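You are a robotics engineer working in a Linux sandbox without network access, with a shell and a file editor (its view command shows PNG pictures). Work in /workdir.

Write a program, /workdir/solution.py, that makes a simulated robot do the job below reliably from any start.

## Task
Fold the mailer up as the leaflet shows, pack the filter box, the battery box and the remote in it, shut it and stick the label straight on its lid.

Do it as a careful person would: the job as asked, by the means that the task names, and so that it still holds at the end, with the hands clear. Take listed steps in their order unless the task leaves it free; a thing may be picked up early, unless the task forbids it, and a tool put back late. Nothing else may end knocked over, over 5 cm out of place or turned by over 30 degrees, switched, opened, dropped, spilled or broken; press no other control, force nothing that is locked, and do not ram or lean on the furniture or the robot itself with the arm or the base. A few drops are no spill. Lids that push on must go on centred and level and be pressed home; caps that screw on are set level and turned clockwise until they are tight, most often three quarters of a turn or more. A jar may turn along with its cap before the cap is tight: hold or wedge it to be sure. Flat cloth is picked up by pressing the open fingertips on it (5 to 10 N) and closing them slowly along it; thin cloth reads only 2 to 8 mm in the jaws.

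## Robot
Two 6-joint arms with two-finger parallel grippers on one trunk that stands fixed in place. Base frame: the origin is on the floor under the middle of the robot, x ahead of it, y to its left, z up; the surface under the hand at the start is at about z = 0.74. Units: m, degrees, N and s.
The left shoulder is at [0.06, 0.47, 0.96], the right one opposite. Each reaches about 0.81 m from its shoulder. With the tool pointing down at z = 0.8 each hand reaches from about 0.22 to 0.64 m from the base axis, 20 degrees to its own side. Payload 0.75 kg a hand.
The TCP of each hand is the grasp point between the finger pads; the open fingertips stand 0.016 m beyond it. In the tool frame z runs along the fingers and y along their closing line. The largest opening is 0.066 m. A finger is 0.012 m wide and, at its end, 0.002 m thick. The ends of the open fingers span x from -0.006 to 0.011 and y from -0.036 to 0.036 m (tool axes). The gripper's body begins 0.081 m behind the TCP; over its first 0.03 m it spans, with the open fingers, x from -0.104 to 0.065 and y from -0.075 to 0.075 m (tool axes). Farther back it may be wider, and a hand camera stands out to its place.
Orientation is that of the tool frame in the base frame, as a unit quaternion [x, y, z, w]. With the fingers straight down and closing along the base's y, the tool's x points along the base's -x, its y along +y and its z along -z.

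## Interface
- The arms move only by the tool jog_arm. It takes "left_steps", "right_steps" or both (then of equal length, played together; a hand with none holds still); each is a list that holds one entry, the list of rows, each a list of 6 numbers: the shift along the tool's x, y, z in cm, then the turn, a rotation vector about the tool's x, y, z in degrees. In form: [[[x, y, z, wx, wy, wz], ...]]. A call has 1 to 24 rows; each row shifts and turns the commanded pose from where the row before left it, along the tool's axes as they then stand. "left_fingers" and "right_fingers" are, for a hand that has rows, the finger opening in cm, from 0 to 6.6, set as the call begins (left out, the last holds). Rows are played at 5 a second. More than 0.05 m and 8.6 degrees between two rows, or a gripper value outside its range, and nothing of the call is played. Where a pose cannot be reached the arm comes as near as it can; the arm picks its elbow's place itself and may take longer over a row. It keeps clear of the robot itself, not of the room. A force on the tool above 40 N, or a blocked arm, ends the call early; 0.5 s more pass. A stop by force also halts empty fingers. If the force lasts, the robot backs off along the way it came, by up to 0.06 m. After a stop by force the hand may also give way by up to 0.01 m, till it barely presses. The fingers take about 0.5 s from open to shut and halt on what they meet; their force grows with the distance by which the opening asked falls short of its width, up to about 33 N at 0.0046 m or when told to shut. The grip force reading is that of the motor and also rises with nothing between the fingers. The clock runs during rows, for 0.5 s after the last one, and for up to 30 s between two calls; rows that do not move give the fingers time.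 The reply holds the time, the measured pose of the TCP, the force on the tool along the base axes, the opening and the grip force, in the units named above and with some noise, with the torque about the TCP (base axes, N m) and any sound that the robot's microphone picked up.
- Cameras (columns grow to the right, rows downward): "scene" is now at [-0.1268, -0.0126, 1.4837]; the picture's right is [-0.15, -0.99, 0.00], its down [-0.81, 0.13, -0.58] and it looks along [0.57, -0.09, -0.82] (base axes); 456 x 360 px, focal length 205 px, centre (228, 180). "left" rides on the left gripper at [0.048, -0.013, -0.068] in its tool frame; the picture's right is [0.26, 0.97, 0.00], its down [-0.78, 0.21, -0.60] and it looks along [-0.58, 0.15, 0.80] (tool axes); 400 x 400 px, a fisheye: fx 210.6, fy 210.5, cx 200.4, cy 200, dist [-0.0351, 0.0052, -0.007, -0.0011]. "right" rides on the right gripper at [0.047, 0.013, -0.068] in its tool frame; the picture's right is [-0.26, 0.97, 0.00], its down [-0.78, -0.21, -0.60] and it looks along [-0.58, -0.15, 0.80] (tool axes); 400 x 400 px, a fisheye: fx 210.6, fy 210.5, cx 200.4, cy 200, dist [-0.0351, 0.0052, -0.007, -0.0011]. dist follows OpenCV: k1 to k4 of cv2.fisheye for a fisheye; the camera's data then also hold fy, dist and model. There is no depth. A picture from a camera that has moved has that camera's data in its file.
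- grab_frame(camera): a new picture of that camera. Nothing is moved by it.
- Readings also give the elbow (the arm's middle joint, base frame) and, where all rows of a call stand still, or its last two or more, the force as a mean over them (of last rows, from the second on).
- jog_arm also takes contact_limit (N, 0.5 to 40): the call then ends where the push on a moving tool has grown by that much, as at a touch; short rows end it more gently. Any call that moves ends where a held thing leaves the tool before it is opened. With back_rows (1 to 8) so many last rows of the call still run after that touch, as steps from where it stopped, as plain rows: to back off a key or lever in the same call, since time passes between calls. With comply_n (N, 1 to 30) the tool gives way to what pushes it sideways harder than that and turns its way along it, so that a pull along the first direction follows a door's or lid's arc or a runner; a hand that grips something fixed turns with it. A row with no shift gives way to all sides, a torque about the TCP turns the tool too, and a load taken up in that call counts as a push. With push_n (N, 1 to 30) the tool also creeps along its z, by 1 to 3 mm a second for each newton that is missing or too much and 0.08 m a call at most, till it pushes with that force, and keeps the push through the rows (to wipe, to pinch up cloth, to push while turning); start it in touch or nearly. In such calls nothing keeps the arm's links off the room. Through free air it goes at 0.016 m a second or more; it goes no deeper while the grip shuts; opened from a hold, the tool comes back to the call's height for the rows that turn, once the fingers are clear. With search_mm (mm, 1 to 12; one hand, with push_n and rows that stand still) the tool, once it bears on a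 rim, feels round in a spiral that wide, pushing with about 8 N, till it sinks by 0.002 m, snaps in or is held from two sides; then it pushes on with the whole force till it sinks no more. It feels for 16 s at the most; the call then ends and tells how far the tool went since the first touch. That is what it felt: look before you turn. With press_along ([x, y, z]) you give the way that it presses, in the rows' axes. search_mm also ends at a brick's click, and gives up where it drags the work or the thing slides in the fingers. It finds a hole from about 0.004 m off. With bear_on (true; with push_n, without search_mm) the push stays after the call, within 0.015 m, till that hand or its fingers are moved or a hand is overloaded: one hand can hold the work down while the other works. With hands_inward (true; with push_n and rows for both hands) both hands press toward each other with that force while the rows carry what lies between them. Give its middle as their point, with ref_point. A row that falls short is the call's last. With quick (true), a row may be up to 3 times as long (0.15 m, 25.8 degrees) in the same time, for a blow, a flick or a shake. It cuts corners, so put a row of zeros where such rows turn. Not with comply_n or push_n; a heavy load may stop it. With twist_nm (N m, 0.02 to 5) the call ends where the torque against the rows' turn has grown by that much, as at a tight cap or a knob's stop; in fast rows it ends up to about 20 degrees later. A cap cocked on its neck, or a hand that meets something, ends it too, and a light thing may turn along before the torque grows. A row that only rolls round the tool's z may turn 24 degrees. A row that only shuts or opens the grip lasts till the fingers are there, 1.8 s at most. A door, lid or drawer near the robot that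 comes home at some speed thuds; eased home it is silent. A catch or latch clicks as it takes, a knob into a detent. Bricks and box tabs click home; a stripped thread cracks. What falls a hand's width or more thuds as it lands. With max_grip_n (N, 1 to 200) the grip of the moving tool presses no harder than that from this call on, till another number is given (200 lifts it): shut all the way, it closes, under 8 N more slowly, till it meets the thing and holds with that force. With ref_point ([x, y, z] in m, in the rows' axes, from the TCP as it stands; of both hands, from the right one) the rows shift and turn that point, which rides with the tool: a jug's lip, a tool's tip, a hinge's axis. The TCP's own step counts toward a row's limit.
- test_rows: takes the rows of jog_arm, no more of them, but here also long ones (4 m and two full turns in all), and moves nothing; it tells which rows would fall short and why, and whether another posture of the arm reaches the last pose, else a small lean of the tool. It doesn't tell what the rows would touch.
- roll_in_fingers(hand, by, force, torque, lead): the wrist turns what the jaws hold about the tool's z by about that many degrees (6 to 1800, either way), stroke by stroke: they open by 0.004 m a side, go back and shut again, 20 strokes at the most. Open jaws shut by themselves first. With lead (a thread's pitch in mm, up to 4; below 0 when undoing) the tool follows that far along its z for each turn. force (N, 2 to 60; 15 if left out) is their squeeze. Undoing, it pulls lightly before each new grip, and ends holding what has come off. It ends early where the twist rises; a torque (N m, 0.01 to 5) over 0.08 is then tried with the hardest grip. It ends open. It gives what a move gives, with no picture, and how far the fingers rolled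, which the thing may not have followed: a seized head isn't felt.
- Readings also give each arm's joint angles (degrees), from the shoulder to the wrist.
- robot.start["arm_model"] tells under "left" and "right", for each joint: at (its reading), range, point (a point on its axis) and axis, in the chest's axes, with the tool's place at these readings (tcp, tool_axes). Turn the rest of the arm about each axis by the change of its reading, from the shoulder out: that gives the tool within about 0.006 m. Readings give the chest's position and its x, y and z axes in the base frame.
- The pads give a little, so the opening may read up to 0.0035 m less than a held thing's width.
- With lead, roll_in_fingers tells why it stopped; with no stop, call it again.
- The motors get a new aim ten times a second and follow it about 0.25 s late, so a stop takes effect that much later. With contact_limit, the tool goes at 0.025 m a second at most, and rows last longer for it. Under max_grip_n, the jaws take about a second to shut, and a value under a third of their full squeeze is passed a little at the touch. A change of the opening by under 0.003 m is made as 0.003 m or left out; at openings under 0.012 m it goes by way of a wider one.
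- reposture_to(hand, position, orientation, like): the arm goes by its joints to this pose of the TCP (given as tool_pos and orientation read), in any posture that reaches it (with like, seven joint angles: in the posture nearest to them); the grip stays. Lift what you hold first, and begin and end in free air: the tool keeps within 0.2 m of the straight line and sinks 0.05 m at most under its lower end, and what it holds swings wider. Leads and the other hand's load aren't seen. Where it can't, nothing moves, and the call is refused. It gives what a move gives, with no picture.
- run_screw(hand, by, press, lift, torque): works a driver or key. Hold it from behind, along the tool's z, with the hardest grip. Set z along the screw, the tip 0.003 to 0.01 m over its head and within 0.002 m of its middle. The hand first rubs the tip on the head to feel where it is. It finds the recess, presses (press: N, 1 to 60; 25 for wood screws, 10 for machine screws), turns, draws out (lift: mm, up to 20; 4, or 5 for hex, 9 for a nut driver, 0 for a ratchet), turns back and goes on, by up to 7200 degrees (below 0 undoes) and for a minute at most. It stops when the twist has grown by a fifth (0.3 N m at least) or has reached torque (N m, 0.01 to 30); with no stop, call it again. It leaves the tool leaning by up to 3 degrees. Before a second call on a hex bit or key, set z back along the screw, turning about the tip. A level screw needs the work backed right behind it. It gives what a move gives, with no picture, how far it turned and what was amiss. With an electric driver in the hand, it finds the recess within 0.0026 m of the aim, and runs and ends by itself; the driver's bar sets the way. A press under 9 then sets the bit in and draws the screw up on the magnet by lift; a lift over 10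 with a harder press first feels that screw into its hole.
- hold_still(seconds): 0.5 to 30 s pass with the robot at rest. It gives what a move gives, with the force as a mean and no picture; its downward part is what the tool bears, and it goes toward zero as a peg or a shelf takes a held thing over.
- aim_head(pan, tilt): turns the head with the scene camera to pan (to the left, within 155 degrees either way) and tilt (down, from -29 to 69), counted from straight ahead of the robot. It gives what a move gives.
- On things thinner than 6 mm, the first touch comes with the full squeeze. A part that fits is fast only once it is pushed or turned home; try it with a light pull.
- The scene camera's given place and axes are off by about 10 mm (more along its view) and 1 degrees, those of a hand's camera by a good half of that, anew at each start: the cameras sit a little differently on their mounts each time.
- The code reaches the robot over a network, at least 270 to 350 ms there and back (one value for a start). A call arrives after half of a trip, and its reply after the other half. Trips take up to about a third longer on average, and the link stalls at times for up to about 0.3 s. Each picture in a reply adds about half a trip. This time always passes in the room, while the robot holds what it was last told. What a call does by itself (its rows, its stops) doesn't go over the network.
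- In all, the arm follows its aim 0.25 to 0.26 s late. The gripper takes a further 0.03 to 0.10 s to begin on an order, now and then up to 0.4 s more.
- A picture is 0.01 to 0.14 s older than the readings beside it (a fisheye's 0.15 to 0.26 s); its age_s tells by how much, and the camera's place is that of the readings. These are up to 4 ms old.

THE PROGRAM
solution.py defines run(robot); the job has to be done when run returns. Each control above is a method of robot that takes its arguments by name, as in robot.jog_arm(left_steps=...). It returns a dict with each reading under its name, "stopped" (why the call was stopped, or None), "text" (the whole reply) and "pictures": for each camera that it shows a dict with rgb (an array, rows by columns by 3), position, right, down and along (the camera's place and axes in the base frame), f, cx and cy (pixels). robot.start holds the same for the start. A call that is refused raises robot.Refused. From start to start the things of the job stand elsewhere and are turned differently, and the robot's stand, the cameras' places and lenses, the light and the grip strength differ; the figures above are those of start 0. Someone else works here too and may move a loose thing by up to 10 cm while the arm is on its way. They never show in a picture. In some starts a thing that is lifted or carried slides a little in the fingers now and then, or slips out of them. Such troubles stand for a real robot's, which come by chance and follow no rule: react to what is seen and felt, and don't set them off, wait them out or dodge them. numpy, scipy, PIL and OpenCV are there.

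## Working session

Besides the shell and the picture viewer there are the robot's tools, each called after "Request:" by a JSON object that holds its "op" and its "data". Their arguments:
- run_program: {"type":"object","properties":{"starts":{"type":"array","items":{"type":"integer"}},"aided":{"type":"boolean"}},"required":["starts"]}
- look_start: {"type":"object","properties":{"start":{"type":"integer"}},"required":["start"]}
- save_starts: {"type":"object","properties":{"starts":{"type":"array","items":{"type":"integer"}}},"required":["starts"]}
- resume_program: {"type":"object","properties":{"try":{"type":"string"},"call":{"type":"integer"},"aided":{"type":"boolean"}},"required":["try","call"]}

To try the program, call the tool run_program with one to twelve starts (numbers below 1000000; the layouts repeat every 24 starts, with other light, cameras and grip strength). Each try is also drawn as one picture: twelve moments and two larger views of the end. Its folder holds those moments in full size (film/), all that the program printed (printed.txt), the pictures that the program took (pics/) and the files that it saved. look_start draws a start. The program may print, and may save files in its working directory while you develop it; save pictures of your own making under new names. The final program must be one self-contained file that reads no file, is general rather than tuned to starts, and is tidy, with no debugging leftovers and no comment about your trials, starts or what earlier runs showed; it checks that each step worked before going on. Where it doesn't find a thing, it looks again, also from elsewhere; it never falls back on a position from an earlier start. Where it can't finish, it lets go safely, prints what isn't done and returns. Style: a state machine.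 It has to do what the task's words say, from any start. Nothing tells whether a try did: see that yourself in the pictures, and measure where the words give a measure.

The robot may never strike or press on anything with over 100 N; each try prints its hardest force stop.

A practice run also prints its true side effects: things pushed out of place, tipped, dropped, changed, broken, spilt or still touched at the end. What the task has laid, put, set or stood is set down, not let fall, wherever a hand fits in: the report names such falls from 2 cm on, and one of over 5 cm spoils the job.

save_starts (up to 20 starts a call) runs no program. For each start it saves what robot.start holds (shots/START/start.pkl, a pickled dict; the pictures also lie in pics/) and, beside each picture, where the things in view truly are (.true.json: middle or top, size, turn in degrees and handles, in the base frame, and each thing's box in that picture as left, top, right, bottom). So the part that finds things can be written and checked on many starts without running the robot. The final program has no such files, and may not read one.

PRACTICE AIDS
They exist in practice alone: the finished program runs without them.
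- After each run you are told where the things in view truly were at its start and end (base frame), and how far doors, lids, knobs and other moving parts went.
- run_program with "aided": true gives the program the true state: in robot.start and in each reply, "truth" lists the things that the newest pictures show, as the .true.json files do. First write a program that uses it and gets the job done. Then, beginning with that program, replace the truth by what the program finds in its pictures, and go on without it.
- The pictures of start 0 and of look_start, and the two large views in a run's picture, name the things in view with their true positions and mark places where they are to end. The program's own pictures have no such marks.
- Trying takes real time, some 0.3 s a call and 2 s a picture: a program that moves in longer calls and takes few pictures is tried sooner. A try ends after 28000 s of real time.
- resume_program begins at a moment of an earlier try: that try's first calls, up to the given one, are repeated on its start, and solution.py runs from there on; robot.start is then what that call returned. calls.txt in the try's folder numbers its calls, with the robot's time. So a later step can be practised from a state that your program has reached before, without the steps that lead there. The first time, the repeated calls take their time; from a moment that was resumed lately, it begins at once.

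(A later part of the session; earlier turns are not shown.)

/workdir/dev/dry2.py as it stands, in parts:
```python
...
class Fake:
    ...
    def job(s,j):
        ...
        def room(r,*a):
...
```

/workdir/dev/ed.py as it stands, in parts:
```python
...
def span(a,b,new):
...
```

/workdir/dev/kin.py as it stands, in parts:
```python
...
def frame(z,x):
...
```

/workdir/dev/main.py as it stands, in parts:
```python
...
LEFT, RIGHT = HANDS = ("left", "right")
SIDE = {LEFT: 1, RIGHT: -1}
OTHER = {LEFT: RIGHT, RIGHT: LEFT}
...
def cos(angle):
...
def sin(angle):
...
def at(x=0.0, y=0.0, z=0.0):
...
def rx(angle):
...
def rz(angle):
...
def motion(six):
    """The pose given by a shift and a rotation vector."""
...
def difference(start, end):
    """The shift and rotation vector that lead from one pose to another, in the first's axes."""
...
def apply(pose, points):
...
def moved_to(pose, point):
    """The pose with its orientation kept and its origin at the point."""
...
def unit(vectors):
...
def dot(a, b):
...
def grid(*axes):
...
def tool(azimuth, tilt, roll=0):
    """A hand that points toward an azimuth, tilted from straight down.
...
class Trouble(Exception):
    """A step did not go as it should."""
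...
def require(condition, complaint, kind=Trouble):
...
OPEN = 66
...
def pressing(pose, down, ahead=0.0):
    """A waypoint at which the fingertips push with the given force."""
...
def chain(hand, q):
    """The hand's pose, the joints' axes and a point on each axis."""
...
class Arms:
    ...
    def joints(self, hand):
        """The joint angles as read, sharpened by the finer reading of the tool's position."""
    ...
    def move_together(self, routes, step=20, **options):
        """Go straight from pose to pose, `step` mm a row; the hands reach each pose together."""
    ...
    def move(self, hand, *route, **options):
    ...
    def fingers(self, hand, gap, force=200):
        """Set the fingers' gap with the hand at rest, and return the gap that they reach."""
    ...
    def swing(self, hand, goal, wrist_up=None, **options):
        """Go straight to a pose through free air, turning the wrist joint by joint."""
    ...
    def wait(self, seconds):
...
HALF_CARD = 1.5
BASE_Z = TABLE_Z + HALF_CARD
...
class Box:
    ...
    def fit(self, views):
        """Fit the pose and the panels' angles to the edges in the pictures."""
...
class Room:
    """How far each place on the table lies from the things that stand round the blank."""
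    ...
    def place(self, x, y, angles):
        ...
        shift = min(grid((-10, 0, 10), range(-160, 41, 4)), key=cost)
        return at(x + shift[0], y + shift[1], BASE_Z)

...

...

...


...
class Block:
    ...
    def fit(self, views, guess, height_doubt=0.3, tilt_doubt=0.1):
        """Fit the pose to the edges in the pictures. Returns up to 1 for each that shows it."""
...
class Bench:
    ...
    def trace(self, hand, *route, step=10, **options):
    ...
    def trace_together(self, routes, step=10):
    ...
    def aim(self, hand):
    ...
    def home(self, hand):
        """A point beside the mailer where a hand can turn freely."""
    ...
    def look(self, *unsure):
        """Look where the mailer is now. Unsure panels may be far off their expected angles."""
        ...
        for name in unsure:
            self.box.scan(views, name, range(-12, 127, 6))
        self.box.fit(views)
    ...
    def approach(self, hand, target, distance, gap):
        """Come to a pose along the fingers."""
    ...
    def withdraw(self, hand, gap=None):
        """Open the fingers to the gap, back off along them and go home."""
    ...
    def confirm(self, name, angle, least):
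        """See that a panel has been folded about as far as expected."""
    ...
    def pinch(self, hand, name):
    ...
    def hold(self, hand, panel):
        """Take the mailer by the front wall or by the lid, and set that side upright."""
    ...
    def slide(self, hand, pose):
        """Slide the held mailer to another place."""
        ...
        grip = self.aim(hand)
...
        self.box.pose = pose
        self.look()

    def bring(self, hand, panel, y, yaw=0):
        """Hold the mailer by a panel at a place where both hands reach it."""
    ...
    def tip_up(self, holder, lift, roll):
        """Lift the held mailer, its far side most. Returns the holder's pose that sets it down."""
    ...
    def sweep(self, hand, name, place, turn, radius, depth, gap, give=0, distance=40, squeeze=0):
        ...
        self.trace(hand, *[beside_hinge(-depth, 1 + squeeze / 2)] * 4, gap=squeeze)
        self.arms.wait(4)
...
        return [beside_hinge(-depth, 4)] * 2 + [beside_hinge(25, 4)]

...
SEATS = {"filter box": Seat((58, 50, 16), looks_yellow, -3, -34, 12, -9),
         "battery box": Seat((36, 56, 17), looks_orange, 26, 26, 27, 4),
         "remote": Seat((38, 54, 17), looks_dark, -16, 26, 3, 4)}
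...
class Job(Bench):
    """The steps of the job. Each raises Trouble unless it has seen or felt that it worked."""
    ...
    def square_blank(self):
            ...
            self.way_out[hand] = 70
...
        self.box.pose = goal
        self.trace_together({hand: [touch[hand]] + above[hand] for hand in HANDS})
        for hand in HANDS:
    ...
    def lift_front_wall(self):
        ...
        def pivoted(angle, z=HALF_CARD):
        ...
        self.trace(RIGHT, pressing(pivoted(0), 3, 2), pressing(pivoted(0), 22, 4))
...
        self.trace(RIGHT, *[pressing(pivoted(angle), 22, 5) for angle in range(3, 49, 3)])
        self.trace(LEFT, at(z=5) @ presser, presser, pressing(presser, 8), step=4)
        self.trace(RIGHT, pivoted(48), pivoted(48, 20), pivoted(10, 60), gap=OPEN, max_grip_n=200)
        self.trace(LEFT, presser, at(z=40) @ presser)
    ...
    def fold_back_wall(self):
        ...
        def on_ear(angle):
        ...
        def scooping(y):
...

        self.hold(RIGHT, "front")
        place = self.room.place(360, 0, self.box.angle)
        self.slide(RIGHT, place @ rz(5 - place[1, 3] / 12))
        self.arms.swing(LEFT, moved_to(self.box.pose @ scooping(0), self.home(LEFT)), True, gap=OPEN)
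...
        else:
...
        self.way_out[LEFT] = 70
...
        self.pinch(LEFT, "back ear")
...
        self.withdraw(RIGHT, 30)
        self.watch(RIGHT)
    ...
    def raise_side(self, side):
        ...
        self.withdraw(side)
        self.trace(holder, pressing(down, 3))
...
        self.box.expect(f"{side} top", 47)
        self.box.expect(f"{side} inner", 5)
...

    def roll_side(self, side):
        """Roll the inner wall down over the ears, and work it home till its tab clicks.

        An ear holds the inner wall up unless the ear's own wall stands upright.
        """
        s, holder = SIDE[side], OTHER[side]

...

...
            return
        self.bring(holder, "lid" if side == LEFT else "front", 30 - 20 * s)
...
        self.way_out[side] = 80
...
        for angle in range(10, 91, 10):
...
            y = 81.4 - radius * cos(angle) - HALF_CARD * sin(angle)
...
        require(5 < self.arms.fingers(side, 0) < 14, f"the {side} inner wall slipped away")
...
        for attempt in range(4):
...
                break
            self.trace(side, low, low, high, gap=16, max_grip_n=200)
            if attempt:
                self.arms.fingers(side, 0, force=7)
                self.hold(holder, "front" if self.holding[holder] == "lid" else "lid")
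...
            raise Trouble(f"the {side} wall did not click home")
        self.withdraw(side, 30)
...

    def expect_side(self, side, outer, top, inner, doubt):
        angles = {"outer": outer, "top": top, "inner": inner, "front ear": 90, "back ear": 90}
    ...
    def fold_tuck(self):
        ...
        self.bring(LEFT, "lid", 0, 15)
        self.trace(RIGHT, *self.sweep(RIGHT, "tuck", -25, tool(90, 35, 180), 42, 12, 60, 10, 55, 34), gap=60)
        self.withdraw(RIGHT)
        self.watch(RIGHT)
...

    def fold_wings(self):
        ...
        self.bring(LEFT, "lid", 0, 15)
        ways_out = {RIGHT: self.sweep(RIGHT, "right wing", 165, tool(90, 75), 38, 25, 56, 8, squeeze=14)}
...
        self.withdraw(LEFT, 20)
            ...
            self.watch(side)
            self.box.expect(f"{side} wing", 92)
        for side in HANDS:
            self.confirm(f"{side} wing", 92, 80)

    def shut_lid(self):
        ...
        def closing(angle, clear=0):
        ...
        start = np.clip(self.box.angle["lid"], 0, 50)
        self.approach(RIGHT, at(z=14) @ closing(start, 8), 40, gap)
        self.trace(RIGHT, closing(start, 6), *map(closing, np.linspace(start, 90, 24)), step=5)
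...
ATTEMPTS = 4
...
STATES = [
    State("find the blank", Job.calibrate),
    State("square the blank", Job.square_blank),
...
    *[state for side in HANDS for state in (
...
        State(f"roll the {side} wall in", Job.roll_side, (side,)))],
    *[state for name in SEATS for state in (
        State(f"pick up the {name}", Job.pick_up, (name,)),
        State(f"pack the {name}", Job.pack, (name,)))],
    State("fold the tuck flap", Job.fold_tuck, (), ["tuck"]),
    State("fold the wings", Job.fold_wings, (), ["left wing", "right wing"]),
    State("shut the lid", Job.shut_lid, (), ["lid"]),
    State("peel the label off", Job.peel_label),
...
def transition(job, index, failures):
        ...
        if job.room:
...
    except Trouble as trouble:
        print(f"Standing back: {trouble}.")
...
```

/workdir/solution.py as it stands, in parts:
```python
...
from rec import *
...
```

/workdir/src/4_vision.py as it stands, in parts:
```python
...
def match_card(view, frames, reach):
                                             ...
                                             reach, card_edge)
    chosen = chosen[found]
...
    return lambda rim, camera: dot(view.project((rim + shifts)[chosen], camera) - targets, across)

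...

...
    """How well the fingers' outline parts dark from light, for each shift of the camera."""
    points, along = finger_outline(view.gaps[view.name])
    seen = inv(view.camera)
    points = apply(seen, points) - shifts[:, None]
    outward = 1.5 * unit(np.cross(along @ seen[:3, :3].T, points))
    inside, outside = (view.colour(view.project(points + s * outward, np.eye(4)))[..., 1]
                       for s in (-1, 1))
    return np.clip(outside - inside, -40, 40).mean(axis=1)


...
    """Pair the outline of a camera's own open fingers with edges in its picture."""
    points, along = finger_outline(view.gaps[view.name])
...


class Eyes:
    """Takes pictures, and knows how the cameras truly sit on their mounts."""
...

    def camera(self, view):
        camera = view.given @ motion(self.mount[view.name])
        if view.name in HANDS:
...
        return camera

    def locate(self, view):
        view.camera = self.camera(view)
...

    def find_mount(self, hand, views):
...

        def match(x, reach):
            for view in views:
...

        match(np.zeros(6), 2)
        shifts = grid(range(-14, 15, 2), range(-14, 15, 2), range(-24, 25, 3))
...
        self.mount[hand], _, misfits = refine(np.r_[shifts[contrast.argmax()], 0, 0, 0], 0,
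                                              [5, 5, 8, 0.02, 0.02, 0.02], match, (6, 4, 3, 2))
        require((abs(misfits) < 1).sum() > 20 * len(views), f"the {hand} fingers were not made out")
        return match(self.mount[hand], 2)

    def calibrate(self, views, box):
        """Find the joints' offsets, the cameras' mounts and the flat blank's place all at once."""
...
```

```bash
cd /workdir
dev/ed <<'E'
# vision
sub('''    chosen = chosen[found]
    return lambda rim, camera:''','''    chosen = chosen[found]
    across *= np.minimum(distances[chosen, None] / 250, 1)
    return lambda rim, camera:''')
span('def finger_contrast','class Eyes','''def finger_contrast(view, shifts):
    """How well the fingers' outline parts dark from light, for each shift of the camera."""
    points, along = finger_outline(view.gaps[view.name])
    seen = inv(view.camera)
    points = apply(seen, points) - shifts[:, None]
    outward = 1.5 * unit(np.cross(along @ seen[:3, :3].T, points))
    inside, outside = (view.colour(view.project(points + s * outward, np.eye(4)))[..., 1]
                       for s in (-1, 1))
    return np.clip(outside - inside, -40, 40).mean(axis=1)


def match_fingers(view, reach):
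    """Pair the outline of a camera's own open fingers with edges in its picture."""
    points, along = finger_outline(view.gaps[view.name])
    outward = unit(np.cross(along, points - view.camera[:3, 3]))
    found, targets, across = view.find_edges(points, along, outward, reach, finger_edge)
    return lambda camera: dot(view.project(points[found], camera) - targets, across)


''')
span('    def hand_pose(self, view)','    def locate','''    def camera(self, view):
        camera = view.given @ motion(self.mount[view.name])
        if view.name in HANDS:
            hand, q = view.name, view.joints[view.name]
            camera = chain(hand, q + self.arms.offset[hand])[0] @ inv(chain(hand, q)[0]) @ camera
        return camera

''')
span('    def find_mount','    def calibrate(self, views','''    def find_mount(self, hand, views):
        """Find where a hand's camera sits from how it sees the open fingers, in the hand's frame."""
        seat = motion(np.median([difference(chain(hand, view.joints[hand])[0], view.given)
                                 for view in views], axis=0))

        def match(x, reach):
            for view in views:
                view.camera, view.clear = seat @ motion(x), np.ones_like(view.clear)
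            matches = [match_fingers(view, reach) for view in views]
            return lambda trial: np.concatenate([fit(seat @ motion(trial)) for fit in matches])

        match(np.zeros(6), 2)
        shifts = grid(range(-14, 15, 2), range(-14, 15, 2), range(-24, 25, 3))
        contrast = sum(finger_contrast(view, shifts) for view in views)
        self.mount[hand], _, misfits = refine(np.r_[shifts[contrast.argmax()], 0, 0, 0], 0,
                                              [5, 5, 8, 0.02, 0.02, 0.02], match, (6, 4, 3, 2))
        require((abs(misfits) < 1).sum() > 20 * len(views), f"the {hand} fingers were not made out")
        return match(self.mount[hand], 2)

''')
sub('''        return at(x + shift[0], y + shift[1], BASE_Z)
''','''        return at(x + shift[0], y + shift[1], BASE_Z)

    def way(self, start, goal, angles):
        """Poses that lead the mailer to a goal, stepping aside where it would brush other things."""
        straight = [start @ motion(share * difference(start, goal)) for share in np.linspace(0, 1, 7)]

        def cost(y):
            clearance = min(self.clearance(at(y=y) @ pose, angles) for pose in straight[1:-1])
            return abs(y) + 12 * max(12 - clearance, 0)

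        aside = at(y=min(range(-40, 41, 4), key=cost))
        return [start] + [aside @ pose for pose in straight] + [goal]
''')
# bench
sub('''self.box.angle[name] + np.arange(-96, 41, 6))''','''range(-12, 127, 6))''')
sub('''        self.trace(hand, at(z=4) @ grip)
        self.box.pose = pose
        self.trace(hand, at(z=4) @ grip, pressing(grip, 3))
''','''        way = self.room.way(self.box.pose, pose, self.box.angle)
        self.arms.move(hand, *[place @ at(z=4) @ grip for place in way], pressing(pose @ grip, 3), step=10)
        self.box.pose = pose
''')
sub('''        self.arms.wait(4)
        return [beside''','''        self.arms.wait(4)
        require(self.arms.gap(hand) > 2.75, f"the fingers missed the {name}")
        return [beside''')
# job
sub('''        down = {hand: [pressing(touch[hand], 6)] for hand in HANDS}
        self.trace_together({hand: [touch[hand]] + down[hand] for hand in HANDS}, step=4)
        self.box.pose = goal
        self.trace_together(down, step=5)
''','''        self.trace_together({hand: [touch[hand], pressing(touch[hand], 6)] for hand in HANDS}, step=4)
        way = self.room.way(self.box.pose, goal, {})
        self.arms.move_together({hand: [pressing(place @ touch[hand], 6) for place in way]
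                                 for hand in HANDS}, step=5)
        self.box.pose = goal
''')
sub('''        self.trace(LEFT, at(z=5) @ presser, presser, pressing(presser, 12), step=4)
        require(self.arms.fingers(RIGHT, 0, force=15) > 55, "the fingers missed the front edge")
        self.trace(RIGHT, *[pressing(pivoted(angle), 22, 5) for angle in range(3, 49, 3)])
''','''        require(self.arms.fingers(RIGHT, 0, force=15) > 45, "the fingers missed the front edge")
        self.trace(RIGHT, *[pressing(pivoted(angle), 22, 5) for angle in range(3, 49, 3)])
        self.trace(LEFT, at(z=5) @ presser, presser, pressing(presser, 8), step=4)
''')
sub('''        self.hold(RIGHT, "front")
        place = self.room.place(360, 0, self.box.angle)
        self.slide(RIGHT, place @ rz(5 - place[1, 3] / 12))
        down = self.tip_up(RIGHT, 24, 6)
        self.arms.swing(LEFT, moved_to(self.box.pose @ scooping(0), self.home(LEFT)), True, gap=OPEN)
        self.trace(LEFT, scooping(165) @ at(z=-30), step=25)
        self.way_out[LEFT] = 70
        self.trace(LEFT, scooping(165), scooping(96))
        self.pinch(LEFT, "back ear")
        self.trace_together({LEFT: [on_ear(10)], RIGHT: [down]})
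        self.trace(LEFT, *map(on_ear, range(15, 91, 5)))
''','''        self.hold(RIGHT, "front")
        place = self.room.place(360, 0, self.box.angle)
        self.slide(RIGHT, place @ rz(5 - place[1, 3] / 12))
        self.arms.swing(LEFT, moved_to(self.box.pose @ scooping(0), self.home(LEFT)), True, gap=OPEN)
        start = self.box.angle["back"]
        if start < 35:
            start, down, grip = 10, self.tip_up(RIGHT, 24, 6), at(z=36 * sin(start)) @ scooping(96)
        else:
            down, grip = self.aim(RIGHT), on_ear(start)
        self.trace(LEFT, at(y=69) @ grip @ at(z=-30), step=25)
        self.way_out[LEFT] = 70
        self.trace(LEFT, at(y=69) @ grip, grip)
        self.pinch(LEFT, "back ear")
        self.trace_together({LEFT: [on_ear(start)], RIGHT: [down]})
        self.trace(LEFT, *map(on_ear, np.linspace(start, 90, 17)[1:]))
''')
sub('''        self.trace(holder, pressing(down, 3))
''','''        self.trace(holder, pressing(down, 3))
        self.arms.clicks = 0
''')
span('    def roll_side','    def expect_side','''    def roll_side(self, side):
        """Roll the inner wall down over the ears, and work it home till its tab clicks.

        An ear holds the inner wall up unless the ear's own wall stands upright.
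        """
        s, holder = SIDE[side], OTHER[side]

        def inner_finger(y, z, gap, lean=0):
            return at(0, s * y, z) @ rx(-s * lean) @ at(y=s * gap / 2) @ tool(0, 16, 180)

        if self.arms.clicks:
            self.expect_side(side, 90, 80, 99, 1)
            return
        self.bring(holder, "lid" if side == LEFT else "front", 30 - 20 * s)
        self.approach(side, inner_finger(128, 105, 58, 28), 50, 58)
        self.way_out[side] = 80
        self.trace(side, *[inner_finger(y, z, 58, lean) for y, z, lean in (
            (110, 95, 28), (88, 68, 28), (72, 69, 28), (57, 70, 24), (40, 65, 16))])
        for angle in range(10, 91, 10):
            radius, lean = np.interp(angle, (0, 30, 90), (43, 42, 53)), max(16 - 0.4 * angle, 0)
            y = 81.4 - radius * cos(angle) - HALF_CARD * sin(angle)
            gap = (np.interp(angle, (0, 60, 90), (97, 96, 90.2)) - y) / cos(lean)
            self.trace(side, inner_finger(y, 63 - radius * sin(angle) + 2 * cos(angle), gap, lean), gap=gap)
        self.box.expect(f"{side} inner", 60)
        require(5 < self.arms.fingers(side, 0) < 14, f"the {side} inner wall slipped away")
        self.expect_side(side, 90, 80, 99, 1)
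        high, low = inner_finger(77, 28, 16), inner_finger(77, 12, 16)
        for attempt in range(4):
            if self.arms.clicks:
                break
            self.trace(side, low, low, high, gap=16, max_grip_n=200)
            if attempt:
                self.arms.fingers(side, 0, force=7)
                self.hold(holder, "front" if self.holding[holder] == "lid" else "lid")
            self.arms.fingers(side, 0, force=10)
            self.trace(side, pressing(high, 4), pressing(low, 4), step=3)
            self.trace(side, low, low, low, gap=0, max_grip_n=200)
        if not self.arms.clicks:
            self.expect_side(side, 52, 50, 65, 10)
            raise Trouble(f"the {side} wall did not click home")
        self.withdraw(side, 30)
        self.look()

''')
sub('''tool(90, 35, 180), 42, 22, 60, 10, 55, 14)''','''tool(90, 35, 180), 42, 12, 60, 10, 55, 34)''')
sub('''self.confirm("tuck", 80, 62)''','''self.confirm("tuck", 68, 45)''')
sub('''38, 25, 56, 8)''','''38, 25, 56, 8, squeeze=14)''',2)
sub('''self.box.expect("right wing", 170)''','''self.box.expect("right wing", 156)''')
sub('''wing", 101)''','''wing", 92)''')
sub('''wing", 101, 85)''','''wing", 92, 80)''')
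sub('''closing(start, 8), 30, gap)''','''closing(start, 8), 40, gap)''')
span('State = namedtuple','    *[state for name in SEATS','''State = namedtuple("State", "name action arguments panels", defaults=((), ()))
STATES = [
    State("find the blank", Job.calibrate),
    State("square the blank", Job.square_blank),
    State("lift the front wall", Job.lift_front_wall, (), ["front"]),
    State("fold the front wall", Job.fold_front_wall, (), ["front"]),
    State("fold the back wall", Job.fold_back_wall, (), ["back"]),
    *[state for side in HANDS for state in (
        State(f"fold the {side} back ear", Job.fold_ear, (side, "back"), [f"{side} back ear"]),
        State(f"fold the {side} front ear", Job.fold_ear, (side, "front"), [f"{side} front ear"]),
        State(f"raise the {side} wall", Job.raise_side, (side,), [f"{side} outer"]),
        State(f"roll the {side} wall in", Job.roll_side, (side,)))],
''')
sub('''Job.fold_tuck),''','''Job.fold_tuck, (), ["tuck"]),''')
sub('''Job.fold_wings),''','''Job.fold_wings, (), ["left wing", "right wing"]),''')
sub('''Job.shut_lid),''','''Job.shut_lid, (), ["lid"]),''')
sub('''            job.look()
''','''            job.look(*state.panels)
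''')
E
dev/build; cat dev/ed; (python dev/dry2.py 'range(0,24,2)' > viz/d0.txt & python dev/dry2.py 'range(1,24,2)' > viz/d1.txt; wait); sort -u viz/d0.txt viz/d1.txt | cut -c1-140
```

```text
#!/bin/bash
cd /workdir/dev; { echo "from ed import *"; cat; } | python - && ./build
calibrate:1268/watch:1134 r-elbow -13  @2 [2]
fold_back_wall:1384 l-turned -5 [  22.   12.  116. -117.  -65.  168.] @8 [6, 8, 18, 20]
fold_back_wall:1384 l-turned -5 [  22.   14.  113. -120.  -68.  168.] @13 [9, 13, 17]
fold_back_wall:1390 l-turned -4 [  22.   18.  110. -120.  -67.  168.] @6 [6, 8]
fold_back_wall:1390 l-turned -4 [  22.   18.  110. -121.  -67.  168.] @17 [13, 17]
fold_back_wall:1392 l-items 2 f+ @18 [12, 18]
fold_back_wall:1392 l-items 5 f+ @21 [21]
fold_back_wall:1392 l-turned -6 [  31.   51.   79. -114.  -59.  168.] @17 x6
fold_back_wall:1392 l-turned -8 [  37.   52.   78. -106.  -51.  168.] @8 [6, 8, 18, 20]
fold_back_wall:1393/pinch:1164/fingers:386 l-turned -6 [  31.   51.   79. -114.  -59.  168.] @17 x6
fold_back_wall:1393/pinch:1164/fingers:386 l-turned -8 [  37.   52.   78. -106.  -51.  168.] @8 [6, 8, 18, 20]
fold_back_wall:1394 l-turned -4 [  32.   51.   79. -116.  -56.  168.] @17 [13, 17]
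fold_back_wall:1394 l-turned -7 [  38.   52.   79. -107.  -48.  168.] @8 [6, 8]
fold_back_wall:1395 l-turned -3 [  32.   47.   84. -125.  -50.  168.] @18 [18]
fold_back_wall:1395 l-turned -3 [  33.   47.   84. -125.  -50.  168.] @9 [9]
fold_ear:1414/sweep:1226/approach:1120 l-items 3 cam @21 [21]
fold_ear:1414/sweep:1226/approach:1120 l-items 4 cam @18 [18]
fold_ear:1414/sweep:1227 l-items 2 cam @21 [21]
fold_front_wall:1355/press:1169 l-table -1 rail @8 x12
fold_front_wall:1355/press:1169 l-table 1 rail @13 x12
fold_front_wall:1364/withdraw:1126 l-table 2 rail @8 [6, 8, 18]
fold_front_wall:1364/withdraw:1126 l-table 4 rail @17 [13, 17]
fold_tuck:1576/sweep:1226/approach:1117 r-elbow -1  @0 x11
fold_tuck:1576/sweep:1226/approach:1117 r-elbow -1  @1 x12
fold_tuck:1576/sweep:1226/approach:1120 r-elbow -2  @0 x11
fold_tuck:1576/sweep:1226/approach:1120 r-elbow -2  @1 x12
pack:1554 l-elbow -1  @10 [10]
peel_label:1632 r-feeder -3 f+ @1 x12
peel_label:1632 r-feeder -3 f+ @6 x12
peel_label:1633 r-feeder 4 f+ @2 x9
peel_label:1633 r-feeder 4 f+ @3 x9
pick_up:1522 l-elbow -1  @10 [10]
pick_up:1524 l-elbow -1  @10 [10]
pick_up:1524 l-sing -3  @18 [18]
pick_up:1527 l-plate 1 brk @18 [18]
pick_up:1527 l-plate 4 brk @13 [13]
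pick_up:1527 l-sing -3  @18 [18]
pick_up:1528/fingers:386 l-plate 0 brk @13 [13]
pick_up:1528/fingers:386 l-plate 4 brk @18 [18]
pick_up:1533 l-elbow -1  @10 [10]
pick_up:1533 l-sing -2  @18 [18]
pick_up:1533 l-turned -3 [ 15.  -4. 152.  67.  11.  96.] @18 [18]
raise_side:1438 l-sing 0  @8 [8]
raise_side:1441/withdraw:1126 l-sing 0  @8 [8]
roll_side:1464 l-sing -1  @0 x11
roll_side:1464 l-sing -1  @1 x12
roll_side:1464 r-sing -1  @17 [13, 17]
roll_side:1464 r-sing -1  @6 [6, 8]
roll_side:1470 hands 6 r.rail/cam @8 [6, 8, 18]
roll_side:1470 hands 6 r.rail/cam @9 [9, 13, 17]
square_blank:1301 r-feeder 2 rail @14 [14]
square_blank:1303 r-feeder 2 rail @14 [14]
square_blank:1303 r-feeder 4 rail @11 [11]
square_blank:1303 r-sing 0  @12 [12]
square_blank:1305 r-feeder 4 rail @11 [11]
```

```bash
cd /workdir && dev/ed <<'E'
sub('inner_finger(128, 105, 58, 28)','inner_finger(128, 105, 58, 22)')
sub('(110, 95, 28), (88, 68, 28), (72, 69, 28), (57, 70, 24), (40, 65, 16)','(110, 95, 22), (86, 67, 22), (70, 67, 22), (56, 68, 20), (40, 65, 16)')
sub('max(16 - 0.4 * angle, 0)','max(16 - angle / 5, 0)')
E
dev/mr <<'E'
verbose(j,'peel_label','lay_label')
go(j)
E
python dev/dry2.py '[0,8,13]' | grep roll_
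```

```text
(no output)
```

Request:
{"op": "run_program", "data": {"starts": [0,1,2,6,8,10,12,13,14,17,18,21], "aided": true}}

```text
start 0: the program ran to its end; ended at 304 s after 119 calls; force stops 0; side effects: none; picture: runs/067_start0/film.png
truly, at the start (base frame, m): mailer middle [0.353, 0.044, 0.741], turned -59.0 degrees; filter box middle [0.408, 0.331, 0.756], turned -89.0 degrees; mailer inside top [0.357, 0.046, 0.743], turned -59.0 degrees; battery box middle [0.488, 0.332, 0.756], turned -82.0 degrees; remote middle [0.331, 0.33, 0.756], turned -95.0 degrees; label middle [0.371, -0.388, 0.815], turned -54.0 degrees; mailer front wall middle [0.283, 0.002, 0.741], turned to 0.0 degrees (shut 90.0, open 0.0); mailer right front ear middle [0.339, -0.09, 0.741], turned to -0.0 degrees (shut 90.0, open 0.0); mailer right outer wall middle [0.415, -0.059, 0.741], turned to -0.0 degrees (shut 90.0, open 0.0); mailer left front ear middle [0.228, 0.095, 0.741], turned to -0.0 degrees (shut 90.0, open 0.0); mailer left back ear middle [0.368, 0.179, 0.741], turned to 0.0 degrees (shut 90.0, open 0.0); mailer right wall top middle [0.433, -0.088, 0.741], turned to -0.0 degrees (shut 90.0, open 0.0); mailer left wall top middle [0.274, 0.177, 0.741], turned to -0.0 degrees (shut 90.0, open 0.0); mailer left lid wing middle [0.443, 0.215, 0.741], turned to 0.0 degrees (shut 90.0, open 0.0); mailer left inner wall middle [0.256, 0.206, 0.741], turned to -0.0 degrees (shut 90.0, open 0.0); mailer left outer wall middle [0.292, 0.147, 0.741], turned to -0.0 degrees (shut 90.0, open 0.0)
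truly, at the end (base frame, m): mailer middle [0.445, -0.004, 0.742], turned -82.0 degrees; filter box middle [0.408, 0.331, 0.756], turned -89.0 degrees; mailer inside top [0.449, -0.003, 0.743], turned -82.0 degrees; battery box middle [0.488, 0.332, 0.756], turned -82.0 degrees; remote middle [0.331, 0.33, 0.756], turned -95.0 degrees; label middle [0.371, -0.388, 0.815], turned -54.0 degrees; mailer left inner wall middle [0.417, 0.183, 0.742], turned to 0.0 degrees (shut 90.0, open 0.0); label feeder middle [0.41, -0.36, 0.777], turned -54.0 degrees; mailer left wall top middle [0.422, 0.15, 0.742], turned to 0.0 degrees (shut 90.0, open 0.0); mailer right inner wall middle [0.472, -0.19, 0.742], turned to 0.0 degrees (shut 90.0, open 0.0); mailer right wall top middle [0.467, -0.157, 0.742], turned to 0.1 degrees (shut 90.0, open 0.0); mailer left outer wall middle [0.427, 0.115, 0.742], turned to -0.0 degrees (shut 90.0, open 0.0); mailer right outer wall middle [0.462, -0.122, 0.742], turned to 0.0 degrees (shut 90.0, open 0.0); order board middle [0.403, 0.331, 0.744], turned -89.0 degrees; mailer right front ear middle [0.38, -0.122, 0.742], turned to 0.0 degrees (shut 90.0, open 0.0); mailer left back ear middle [0.51, 0.115, 0.742], turned to 1.0 degrees (shut 90.0, open 0.0)
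truly, parts that move: mailer front wall turns from 90 (shut) to 0 (open) degrees: 0 at the start, -0.1 to 0 on the way, -0 at the end; mailer right front ear turns from 90 (shut) to 0 (open) degrees: -0 at the start, -0 to -0 on the way, 0 at the end; mailer right outer wall turns from 90 (shut) to 0 (open) degrees: -0 at the start, -0 to 0.1 on the way, 0 at the end; mailer left front ear turns from 90 (shut) to 0 (open) degrees: -0 at the start, -0 to 1.1 on the way, 1 at the end; mailer left back ear turns from 90 (shut) to 0 (open) degrees: 0 at the start, 0 to 1.1 on the way, 1 at the end; mailer right wall top turns from 90 (shut) to 0 (open) degrees: -0 at the start, -0 to 0.1 on the way, 0.1 at the end; mailer left wall top turns from 90 (shut) to 0 (open) degrees: -0 at the start, -0 to -0 on the way, 0 at the end; mailer left lid wing turns from 90 (shut) to 0 (open) degrees: 0 at the start, 0 to 1.2 on the way, 1.2 at the end

start 1: the program ran to its end; ended at 1604 s after 772 calls; force stops 1, the hardest at 40 N; side effects: none; picture: runs/067_start1/film.png
truly, at the start (base frame, m): mailer middle [0.331, -0.032, 0.741], turned -65.0 degrees; filter box middle [0.373, 0.343, 0.756], turned -130.0 degrees; mailer inside top [0.334, -0.03, 0.743], turned -65.0 degrees; battery box middle [0.433, 0.29, 0.756], turned -124.0 degrees; remote middle [0.315, 0.393, 0.756], turned -137.0 degrees; label middle [0.379, -0.392, 0.815], turned -63.0 degrees; order board middle [0.369, 0.346, 0.744], turned -131.0 degrees; mailer right outer wall middle [0.382, -0.14, 0.741], turned to -0.0 degrees (shut 90.0, open 0.0); mailer back wall middle [0.406, 0.004, 0.741], turned to -0.0 degrees (shut 90.0, open 0.0); mailer front wall middle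 [0.256, -0.067, 0.741], turned to 0.0 degrees (shut 90.0, open 0.0); mailer right back ear middle [0.45, -0.094, 0.741], turned to 0.0 degrees (shut 90.0, open 0.0); mailer right front ear middle [0.303, -0.164, 0.741], turned to -0.0 degrees (shut 90.0, open 0.0); mailer right wall top middle [0.397, -0.172, 0.741], turned to -0.0 degrees (shut 90.0, open 0.0); mailer right inner wall middle [0.411, -0.203, 0.741], turned to -0.0 degrees (shut 90.0, open 0.0); mailer left outer wall middle [0.28, 0.077, 0.741], turned to -0.0 degrees (shut 90.0, open 0.0); mailer lid middle [0.48, 0.038, 0.741], turned to -0.0 degrees (shut 90.0, open 0.0)
truly, at the end (base frame, m): mailer middle [0.426, 0.144, 0.746], turned -74.0 degrees; battery box middle [0.447, 0.151, 0.756], turned 105.0 degrees; remote middle [0.397, 0.134, 0.756], turned -73.0 degrees; label middle [0.379, -0.392, 0.815], turned -63.0 degrees; mailer left lid wing middle [0.404, 0.231, 0.837], turned to -44.3 degrees (shut 90.0, open 0.0); mailer left wall top middle [0.403, 0.223, 0.814], turned to 81.2 degrees (shut 90.0, open 0.0); mailer left outer wall middle [0.401, 0.228, 0.783], turned to 89.6 degrees (shut 90.0, open 0.0); mailer lid middle [0.428, 0.141, 0.816], turned to 81.1 degrees (shut 90.0, open 0.0); mailer back wall middle [0.475, 0.157, 0.778], turned to 91.0 degrees (shut 90.0, open 0.0); order board middle [0.372, 0.347, 0.744], turned -132.0 degrees; mailer tuck flap middle [0.38, 0.128, 0.795], turned to 97.5 degrees (shut 90.0, open 0.0); mailer front wall middle [0.377, 0.128, 0.777], turned to 89.6 degrees (shut 90.0, open 0.0); mailer right lid wing middle [0.445, 0.074, 0.79], turned to 106.0 degrees (shut 90.0, open 0.0); mailer right wall top middle [0.451, 0.06, 0.805], turned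 to 81.4 degrees (shut 90.0, open 0.0); label feeder middle [0.422, -0.37, 0.777], turned -63.0 degrees; mailer right outer wall middle [0.451, 0.058, 0.773], turned to 89.6 degrees (shut 90.0, open 0.0)
truly, parts that move: mailer right outer wall turns from 90 (shut) to 0 (open) degrees: -0 at the start, -0 to 90.7 on the way, 89.6 at the end; mailer back wall turns from 90 (shut) to 0 (open) degrees: -0 at the start, -0 to 140 on the way, 91 at the end; mailer front wall turns from 90 (shut) to 0 (open) degrees: 0 at the start, 0 to 139.8 on the way, 89.6 at the end; mailer right back ear turns from 90 (shut) to 0 (open) degrees: 0 at the start, -1.3 to 172 on the way, 89.5 at the end; mailer right front ear turns from 90 (shut) to 0 (open) degrees: -0 at the start, -10 to 172 on the way, 89.5 at the end; mailer right wall top turns from 90 (shut) to 0 (open) degrees: -0 at the start, -0 to 98.4 on the way, 81.4 at the end; mailer right inner wall turns from 90 (shut) to 0 (open) degrees: -0 at the start, -0 to 110.1 on the way, 97.9 at the end; mailer left outer wall turns from 90 (shut) to 0 (open) degrees: -0 at the start, -0 to 90.7 on the way, 89.6 at the end

start 2: the program ran to its end; ended at 1416 s after 676 calls; force stops 0; side effects: none; picture: runs/067_start2/film.png
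truly, at the start (base frame, m): mailer middle [0.347, 0.01, 0.741], turned -69.0 degrees; filter box middle [0.444, 0.343, 0.756], turned 108.0 degrees; mailer inside top [0.351, 0.011, 0.743], turned -69.0 degrees; battery box middle [0.368, 0.319, 0.756], turned 115.0 degrees; remote middle [0.518, 0.367, 0.756], turned 102.0 degrees; label middle [0.389, -0.322, 0.815], turned -76.0 degrees; order board middle [0.449, 0.345, 0.744], turned 108.0 degrees; mailer left lid wing middle [0.465, 0.162, 0.741], turned to 0.0 degrees (shut 90.0, open 0.0); mailer left back ear middle [0.385, 0.139, 0.741], turned to 0.0 degrees (shut 90.0, open 0.0); mailer front wall middle [0.27, -0.02, 0.741], turned to 0.0 degrees (shut 90.0, open 0.0); mailer left inner wall middle [0.28, 0.186, 0.741], turned to -0.0 degrees (shut 90.0, open 0.0); mailer left front ear middle [0.233, 0.081, 0.741], turned to -0.0 degrees (shut 90.0, open 0.0); mailer left wall top middle [0.292, 0.154, 0.741], turned to -0.0 degrees (shut 90.0, open 0.0); mailer right front ear middle [0.309, -0.12, 0.741], turned to -0.0 degrees (shut 90.0, open 0.0); mailer left outer wall middle [0.304, 0.122, 0.741], turned to -0.0 degrees (shut 90.0, open 0.0); mailer right outer wall middle [0.39, -0.102, 0.741], turned to -0.0 degrees (shut 90.0, open 0.0)
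truly, at the end (base frame, m): label middle [0.37, -0.061, 0.804], turned -56.0 degrees; label feeder middle [0.436, -0.311, 0.777], turned -76.0 degrees; mailer right wall top middle [0.411, -0.119, 0.805], turned to 79.9 degrees (shut 90.0, open 0.0); mailer left lid wing middle [0.316, 0.025, 0.823], turned to -63.1 degrees (shut 90.0, open 0.0); mailer left wall top middle [0.317, 0.023, 0.805], turned to 84.8 degrees (shut 90.0, open 0.0); mailer right outer wall middle [0.413, -0.122, 0.773], turned to 89.7 degrees (shut 90.0, open 0.0); mailer right inner wall middle [0.409, -0.116, 0.775], turned to 99.3 degrees (shut 90.0, open 0.0); mailer left outer wall middle [0.315, 0.026, 0.773], turned to 89.6 degrees (shut 90.0, open 0.0); mailer back wall middle [0.407, -0.02, 0.773], turned to 91.1 degrees (shut 90.0, open 0.0); mailer lid middle [0.364, -0.048, 0.802], turned to 91.5 degrees (shut 90.0, open 0.0); order board middle [0.449, 0.345, 0.744], turned 108.0 degrees; mailer front wall middle [0.321, -0.077, 0.773], turned to 89.3 degrees (shut 90.0, open 0.0); mailer leaflet middle [0.796, 0.06, 0.873], turned -84.0 degrees
truly, parts that move: mailer left lid wing turns from 90 (shut) to 0 (open) degrees: 0 at the start, -102.9 to 4.7 on the way, -63.1 at the end; mailer left back ear turns from 90 (shut) to 0 (open) degrees: 0 at the start, -24 to 172 on the way, 89.5 at the end; mailer front wall turns from 90 (shut) to 0 (open) degrees: 0 at the start, 0 to 141.2 on the way, 89.3 at the end; mailer left inner wall turns from 90 (shut) to 0 (open) degrees: -0 at the start, -0 to 101.8 on the way, 94.6 at the end; mailer left front ear turns from 90 (shut) to 0 (open) degrees: -0 at the start, -26.4 to 172 on the way, 89.4 at the end; mailer left wall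 top turns from 90 (shut) to 0 (open) degrees: -0 at the start, -0 to 92.9 on the way, 84.8 at the end; mailer right front ear turns from 90 (shut) to 0 (open) degrees: -0 at the start, -13 to 172 on the way, 89.8 at the end; mailer left outer wall turns from 90 (shut) to 0 (open) degrees: -0 at the start, -0 to 90.7 on the way, 89.6 at the end

start 6: the program ran to its end; ended at 1606 s after 789 calls; force stops 0; side effects: none; picture: runs/067_start6/film.png
truly, at the start (base frame, m): mailer middle [0.328, -0.081, 0.741], turned -72.0 degrees; filter box middle [0.369, 0.25, 0.756], turned 72.0 degrees; mailer inside top [0.331, -0.08, 0.743], turned -72.0 degrees; battery box middle [0.293, 0.276, 0.756], turned 78.0 degrees; remote middle [0.441, 0.225, 0.756], turned 65.0 degrees; label middle [0.323, -0.501, 0.815], turned -80.0 degrees; mailer left inner wall middle [0.271, 0.099, 0.741], turned to -0.0 degrees (shut 90.0, open 0.0); mailer left wall top middle [0.281, 0.067, 0.741], turned to -0.0 degrees (shut 90.0, open 0.0); order board middle [0.373, 0.248, 0.744], turned 71.0 degrees; mailer left outer wall middle [0.291, 0.034, 0.741], turned to -0.0 degrees (shut 90.0, open 0.0); mailer left back ear middle [0.373, 0.046, 0.741], turned to 0.0 degrees (shut 90.0, open 0.0); mailer front wall middle [0.249, -0.106, 0.741], turned to 0.0 degrees (shut 90.0, open 0.0); mailer left lid wing middle [0.454, 0.064, 0.741], turned to 0.0 degrees (shut 90.0, open 0.0); mailer left front ear middle [0.217, -0.003, 0.741], turned to -0.0 degrees (shut 90.0, open 0.0); mailer right front ear middle [0.282, -0.208, 0.741], turned to -0.0 degrees (shut 90.0, open 0.0); mailer right outer wall middle [0.364, -0.195, 0.741], turned to -0.0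 degrees (shut 90.0, open 0.0)
truly, at the end (base frame, m): label middle [0.323, -0.501, 0.815], turned -80.0 degrees; order board middle [0.374, 0.246, 0.744], turned 71.0 degrees; mailer right wall top middle [0.407, -0.106, 0.805], turned to 80.6 degrees (shut 90.0, open 0.0); mailer left lid wing middle [0.304, 0.039, 0.82], turned to -47.7 degrees (shut 90.0, open 0.0); mailer left wall top middle [0.308, 0.033, 0.804], turned to 91.4 degrees (shut 90.0, open 0.0); mailer right outer wall middle [0.409, -0.109, 0.773], turned to 89.6 degrees (shut 90.0, open 0.0); mailer right inner wall middle [0.405, -0.103, 0.775], turned to 98.7 degrees (shut 90.0, open 0.0); mailer left outer wall middle [0.306, 0.036, 0.773], turned to 89.5 degrees (shut 90.0, open 0.0); mailer back wall middle [0.399, -0.007, 0.773], turned to 91.0 degrees (shut 90.0, open 0.0); mailer lid middle [0.358, -0.036, 0.803], turned to 90.3 degrees (shut 90.0, open 0.0); mailer front wall middle [0.316, -0.067, 0.773], turned to 89.3 degrees (shut 90.0, open 0.0); label feeder middle [0.37, -0.493, 0.777], turned -80.0 degrees; mailer leaflet middle [0.775, -0.085, 0.873], turned -86.0 degrees
truly, parts that move: mailer left inner wall turns from 90 (shut) to 0 (open) degrees: -0 at the start, -0 to 110.1 on the way, 87.9 at the end; mailer left wall top turns from 90 (shut) to 0 (open) degrees: -0 at the start, -0 to 98.1 on the way, 91.4 at the end; mailer left outer wall turns from 90 (shut) to 0 (open) degrees: -0 at the start, -0 to 90.7 on the way, 89.5 at the end; mailer left back ear turns from 90 (shut) to 0 (open) degrees: 0 at the start, -22.6 to 172 on the way, 89.5 at the end; mailer front wall turns from 90 (shut) to 0 (open) degrees: 0 at the start, 0 to 144.6 on the way, 89.3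 at the end; mailer left lid wing turns from 90 (shut) to 0 (open) degrees: 0 at the start, -71.8 to 5.2 on the way, -47.7 at the end; mailer left front ear turns from 90 (shut) to 0 (open) degrees: -0 at the start, -33.9 to 172 on the way, 89.5 at the end; mailer right front ear turns from 90 (shut) to 0 (open) degrees: -0 at the start, -22.4 to 172 on the way, 89.7 at the end

start 8: the program ran to its end; ended at 308 s after 125 calls; force stops 0; side effects: none; picture: runs/067_start8/film.png
truly, at the start (base frame, m): mailer middle [0.35, -0.162, 0.741], turned -64.0 degrees; filter box middle [0.411, 0.181, 0.756], turned -105.0 degrees; mailer inside top [0.354, -0.161, 0.743], turned -64.0 degrees; battery box middle [0.488, 0.16, 0.756], turned -98.0 degrees; remote middle [0.337, 0.202, 0.756], turned -111.0 degrees; label middle [0.322, -0.478, 0.815], turned -81.0 degrees; order board middle [0.406, 0.183, 0.744], turned -105.0 degrees; mailer right outer wall middle [0.403, -0.27, 0.741], turned to -0.0 degrees (shut 90.0, open 0.0); mailer front wall middle [0.276, -0.199, 0.741], turned to 0.0 degrees (shut 90.0, open 0.0); mailer right front ear middle [0.324, -0.295, 0.741], turned to -0.0 degrees (shut 90.0, open 0.0); mailer back wall middle [0.425, -0.126, 0.741], turned to -0.0 degrees (shut 90.0, open 0.0); mailer right back ear middle [0.471, -0.223, 0.741], turned to 0.0 degrees (shut 90.0, open 0.0); mailer right wall top middle [0.418, -0.302, 0.741], turned to -0.0 degrees (shut 90.0, open 0.0); mailer left lid wing middle [0.454, 0.0, 0.741], turned to 0.0 degrees (shut 90.0, open 0.0); mailer left back ear middle [0.376, -0.03, 0.741], turned to 0.0 degrees (shut 90.0, open 0.0); mailer right inner wall middle [0.433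, -0.332, 0.741], turned to -0.0 degrees (shut 90.0, open 0.0)
truly, at the end (base frame, m): mailer middle [0.412, -0.133, 0.742], turned -82.0 degrees; filter box middle [0.411, 0.181, 0.756], turned -105.0 degrees; mailer inside top [0.416, -0.133, 0.743], turned -82.0 degrees; battery box middle [0.488, 0.16, 0.756], turned -98.0 degrees; remote middle [0.337, 0.202, 0.756], turned -111.0 degrees; label middle [0.322, -0.478, 0.815], turned -81.0 degrees; mailer right inner wall middle [0.437, -0.321, 0.742], turned to 0.3 degrees (shut 90.0, open 0.0); mailer left inner wall middle [0.387, 0.054, 0.745], turned to 0.0 degrees (shut 90.0, open 0.0); mailer right wall top middle [0.432, -0.287, 0.742], turned to 0.2 degrees (shut 90.0, open 0.0); label feeder middle [0.369, -0.47, 0.777], turned -81.0 degrees; order board middle [0.406, 0.183, 0.744], turned -105.0 degrees; mailer left wall top middle [0.392, 0.02, 0.743], turned to 0.4 degrees (shut 90.0, open 0.0); mailer right outer wall middle [0.428, -0.252, 0.742], turned to -0.3 degrees (shut 90.0, open 0.0); mailer left outer wall middle [0.396, -0.014, 0.742], turned to 1.7 degrees (shut 90.0, open 0.0); mailer left back ear middle [0.479, -0.016, 0.742], turned to 2.1 degrees (shut 90.0, open 0.0); mailer right front ear middle [0.345, -0.251, 0.742], turned to -0.1 degrees (shut 90.0, open 0.0)
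truly, parts that move: mailer right outer wall turns from 90 (shut) to 0 (open) degrees: -0 at the start, -0.4 to -0 on the way, -0.3 at the end; mailer front wall turns from 90 (shut) to 0 (open) degrees: 0 at the start, 0 to 0.6 on the way, 0.6 at the end; mailer right front ear turns from 90 (shut) to 0 (open) degrees: -0 at the start, -0.1 to 0.1 on the way, -0.1 at the end; mailer back wall turns from 90 (shut) to 0 (open) degrees: -0 at the start, -0 to 0.3 on the way, 0.3 at the end; mailer right back ear turns from 90 (shut) to 0 (open) degrees: 0 at the start, -0.1 to 0 on the way, -0.1 at the end; mailer right wall top turns from 90 (shut) to 0 (open) degrees: -0 at the start, -0 to 0.2 on the way, 0.2 at the end; mailer left lid wing turns from 90 (shut) to 0 (open) degrees: 0 at the start, 0 to 1 on the way, 1 at the end; mailer left back ear turns from 90 (shut) to 0 (open) degrees: 0 at the start, 0 to 2.1 on the way, 2.1 at the end

start 10: the program ran to its end; ended at 1636 s after 783 calls; force stops 0; side effects: none; picture: runs/067_start10/film.png
truly, at the start (base frame, m): mailer middle [0.349, -0.006, 0.741], turned -100.0 degrees; filter box middle [0.429, 0.337, 0.756], turned -110.0 degrees; mailer inside top [0.353, -0.006, 0.743], turned -100.0 degrees; battery box middle [0.504, 0.309, 0.756], turned -103.0 degrees; remote middle [0.357, 0.364, 0.756], turned -116.0 degrees; label middle [0.375, -0.331, 0.815], turned -122.0 degrees; order board middle [0.424, 0.339, 0.744], turned -110.0 degrees; mailer left inner wall middle [0.382, 0.18, 0.741], turned to -0.0 degrees (shut 90.0, open 0.0); mailer left wall top middle [0.376, 0.147, 0.741], turned to -0.0 degrees (shut 90.0, open 0.0); mailer left outer wall middle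 [0.37, 0.112, 0.741], turned to -0.0 degrees (shut 90.0, open 0.0); mailer right front ear middle [0.25, -0.097, 0.741], turned to -0.0 degrees (shut 90.0, open 0.0); mailer front wall middle [0.268, 0.009, 0.741], turned to 0.0 degrees (shut 90.0, open 0.0); mailer right outer wall middle [0.328, -0.124, 0.741], turned to -0.0 degrees (shut 90.0, open 0.0); mailer left front ear middle [0.288, 0.115, 0.741], turned to -0.0 degrees (shut 90.0, open 0.0); mailer right wall top middle [0.322, -0.158, 0.741], turned to -0.0 degrees (shut 90.0, open 0.0); mailer left back ear middle [0.448, 0.086, 0.741], turned to 0.0 degrees (shut 90.0, open 0.0)
truly, at the end (base frame, m): label middle [0.381, -0.08, 0.804], turned -57.0 degrees; label feeder middle [0.415, -0.357, 0.777], turned -122.0 degrees; mailer right wall top middle [0.423, -0.136, 0.805], turned to 81.2 degrees (shut 90.0, open 0.0); mailer left lid wing middle [0.329, 0.004, 0.824], turned to -71.7 degrees (shut 90.0, open 0.0); mailer left wall top middle [0.329, 0.005, 0.804], turned to 94.7 degrees (shut 90.0, open 0.0); mailer right outer wall middle [0.425, -0.139, 0.773], turned to 89.6 degrees (shut 90.0, open 0.0); mailer right inner wall middle [0.421, -0.133, 0.775], turned to 98.0 degrees (shut 90.0, open 0.0); mailer left outer wall middle [0.327, 0.008, 0.773], turned to 89.6 degrees (shut 90.0, open 0.0); mailer back wall middle [0.418, -0.037, 0.773], turned to 91.1 degrees (shut 90.0, open 0.0); order board middle [0.427, 0.338, 0.744], turned -110.0 degrees; mailer lid middle [0.376, -0.065, 0.802], turned to 91.5 degrees (shut 90.0, open 0.0); mailer front wall middle [0.333, -0.094, 0.773], turned to 89.3 degrees (shut 90.0, open 0.0); mailer leaflet middle [0.769, -0.052, 0.873], turned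 -89.0 degrees
truly, parts that move: mailer left inner wall turns from 90 (shut) to 0 (open) degrees: -0 at the start, -0 to 109.9 on the way, 84.6 at the end; mailer left wall top turns from 90 (shut) to 0 (open) degrees: -0 at the start, -0 to 94.8 on the way, 94.7 at the end; mailer left outer wall turns from 90 (shut) to 0 (open) degrees: -0 at the start, -0 to 90.7 on the way, 89.6 at the end; mailer right front ear turns from 90 (shut) to 0 (open) degrees: -0 at the start, -13.9 to 172 on the way, 89.5 at the end; mailer front wall turns from 90 (shut) to 0 (open) degrees: 0 at the start, 0 to 141.6 on the way, 89.3 at the end; mailer right outer wall turns from 90 (shut) to 0 (open) degrees: -0 at the start, -0 to 90.4 on the way, 89.6 at the end; mailer left front ear turns from 90 (shut) to 0 (open) degrees: -0 at the start, -25.1 to 172 on the way, 89.5 at the end; mailer right wall top turns from 90 (shut) to 0 (open) degrees: -0 at the start, -0 to 98.1 on the way, 81.2 at the end

start 12: the program ran to its end; ended at 1554 s after 759 calls; force stops 0; side effects: none; picture: runs/067_start12/film.png
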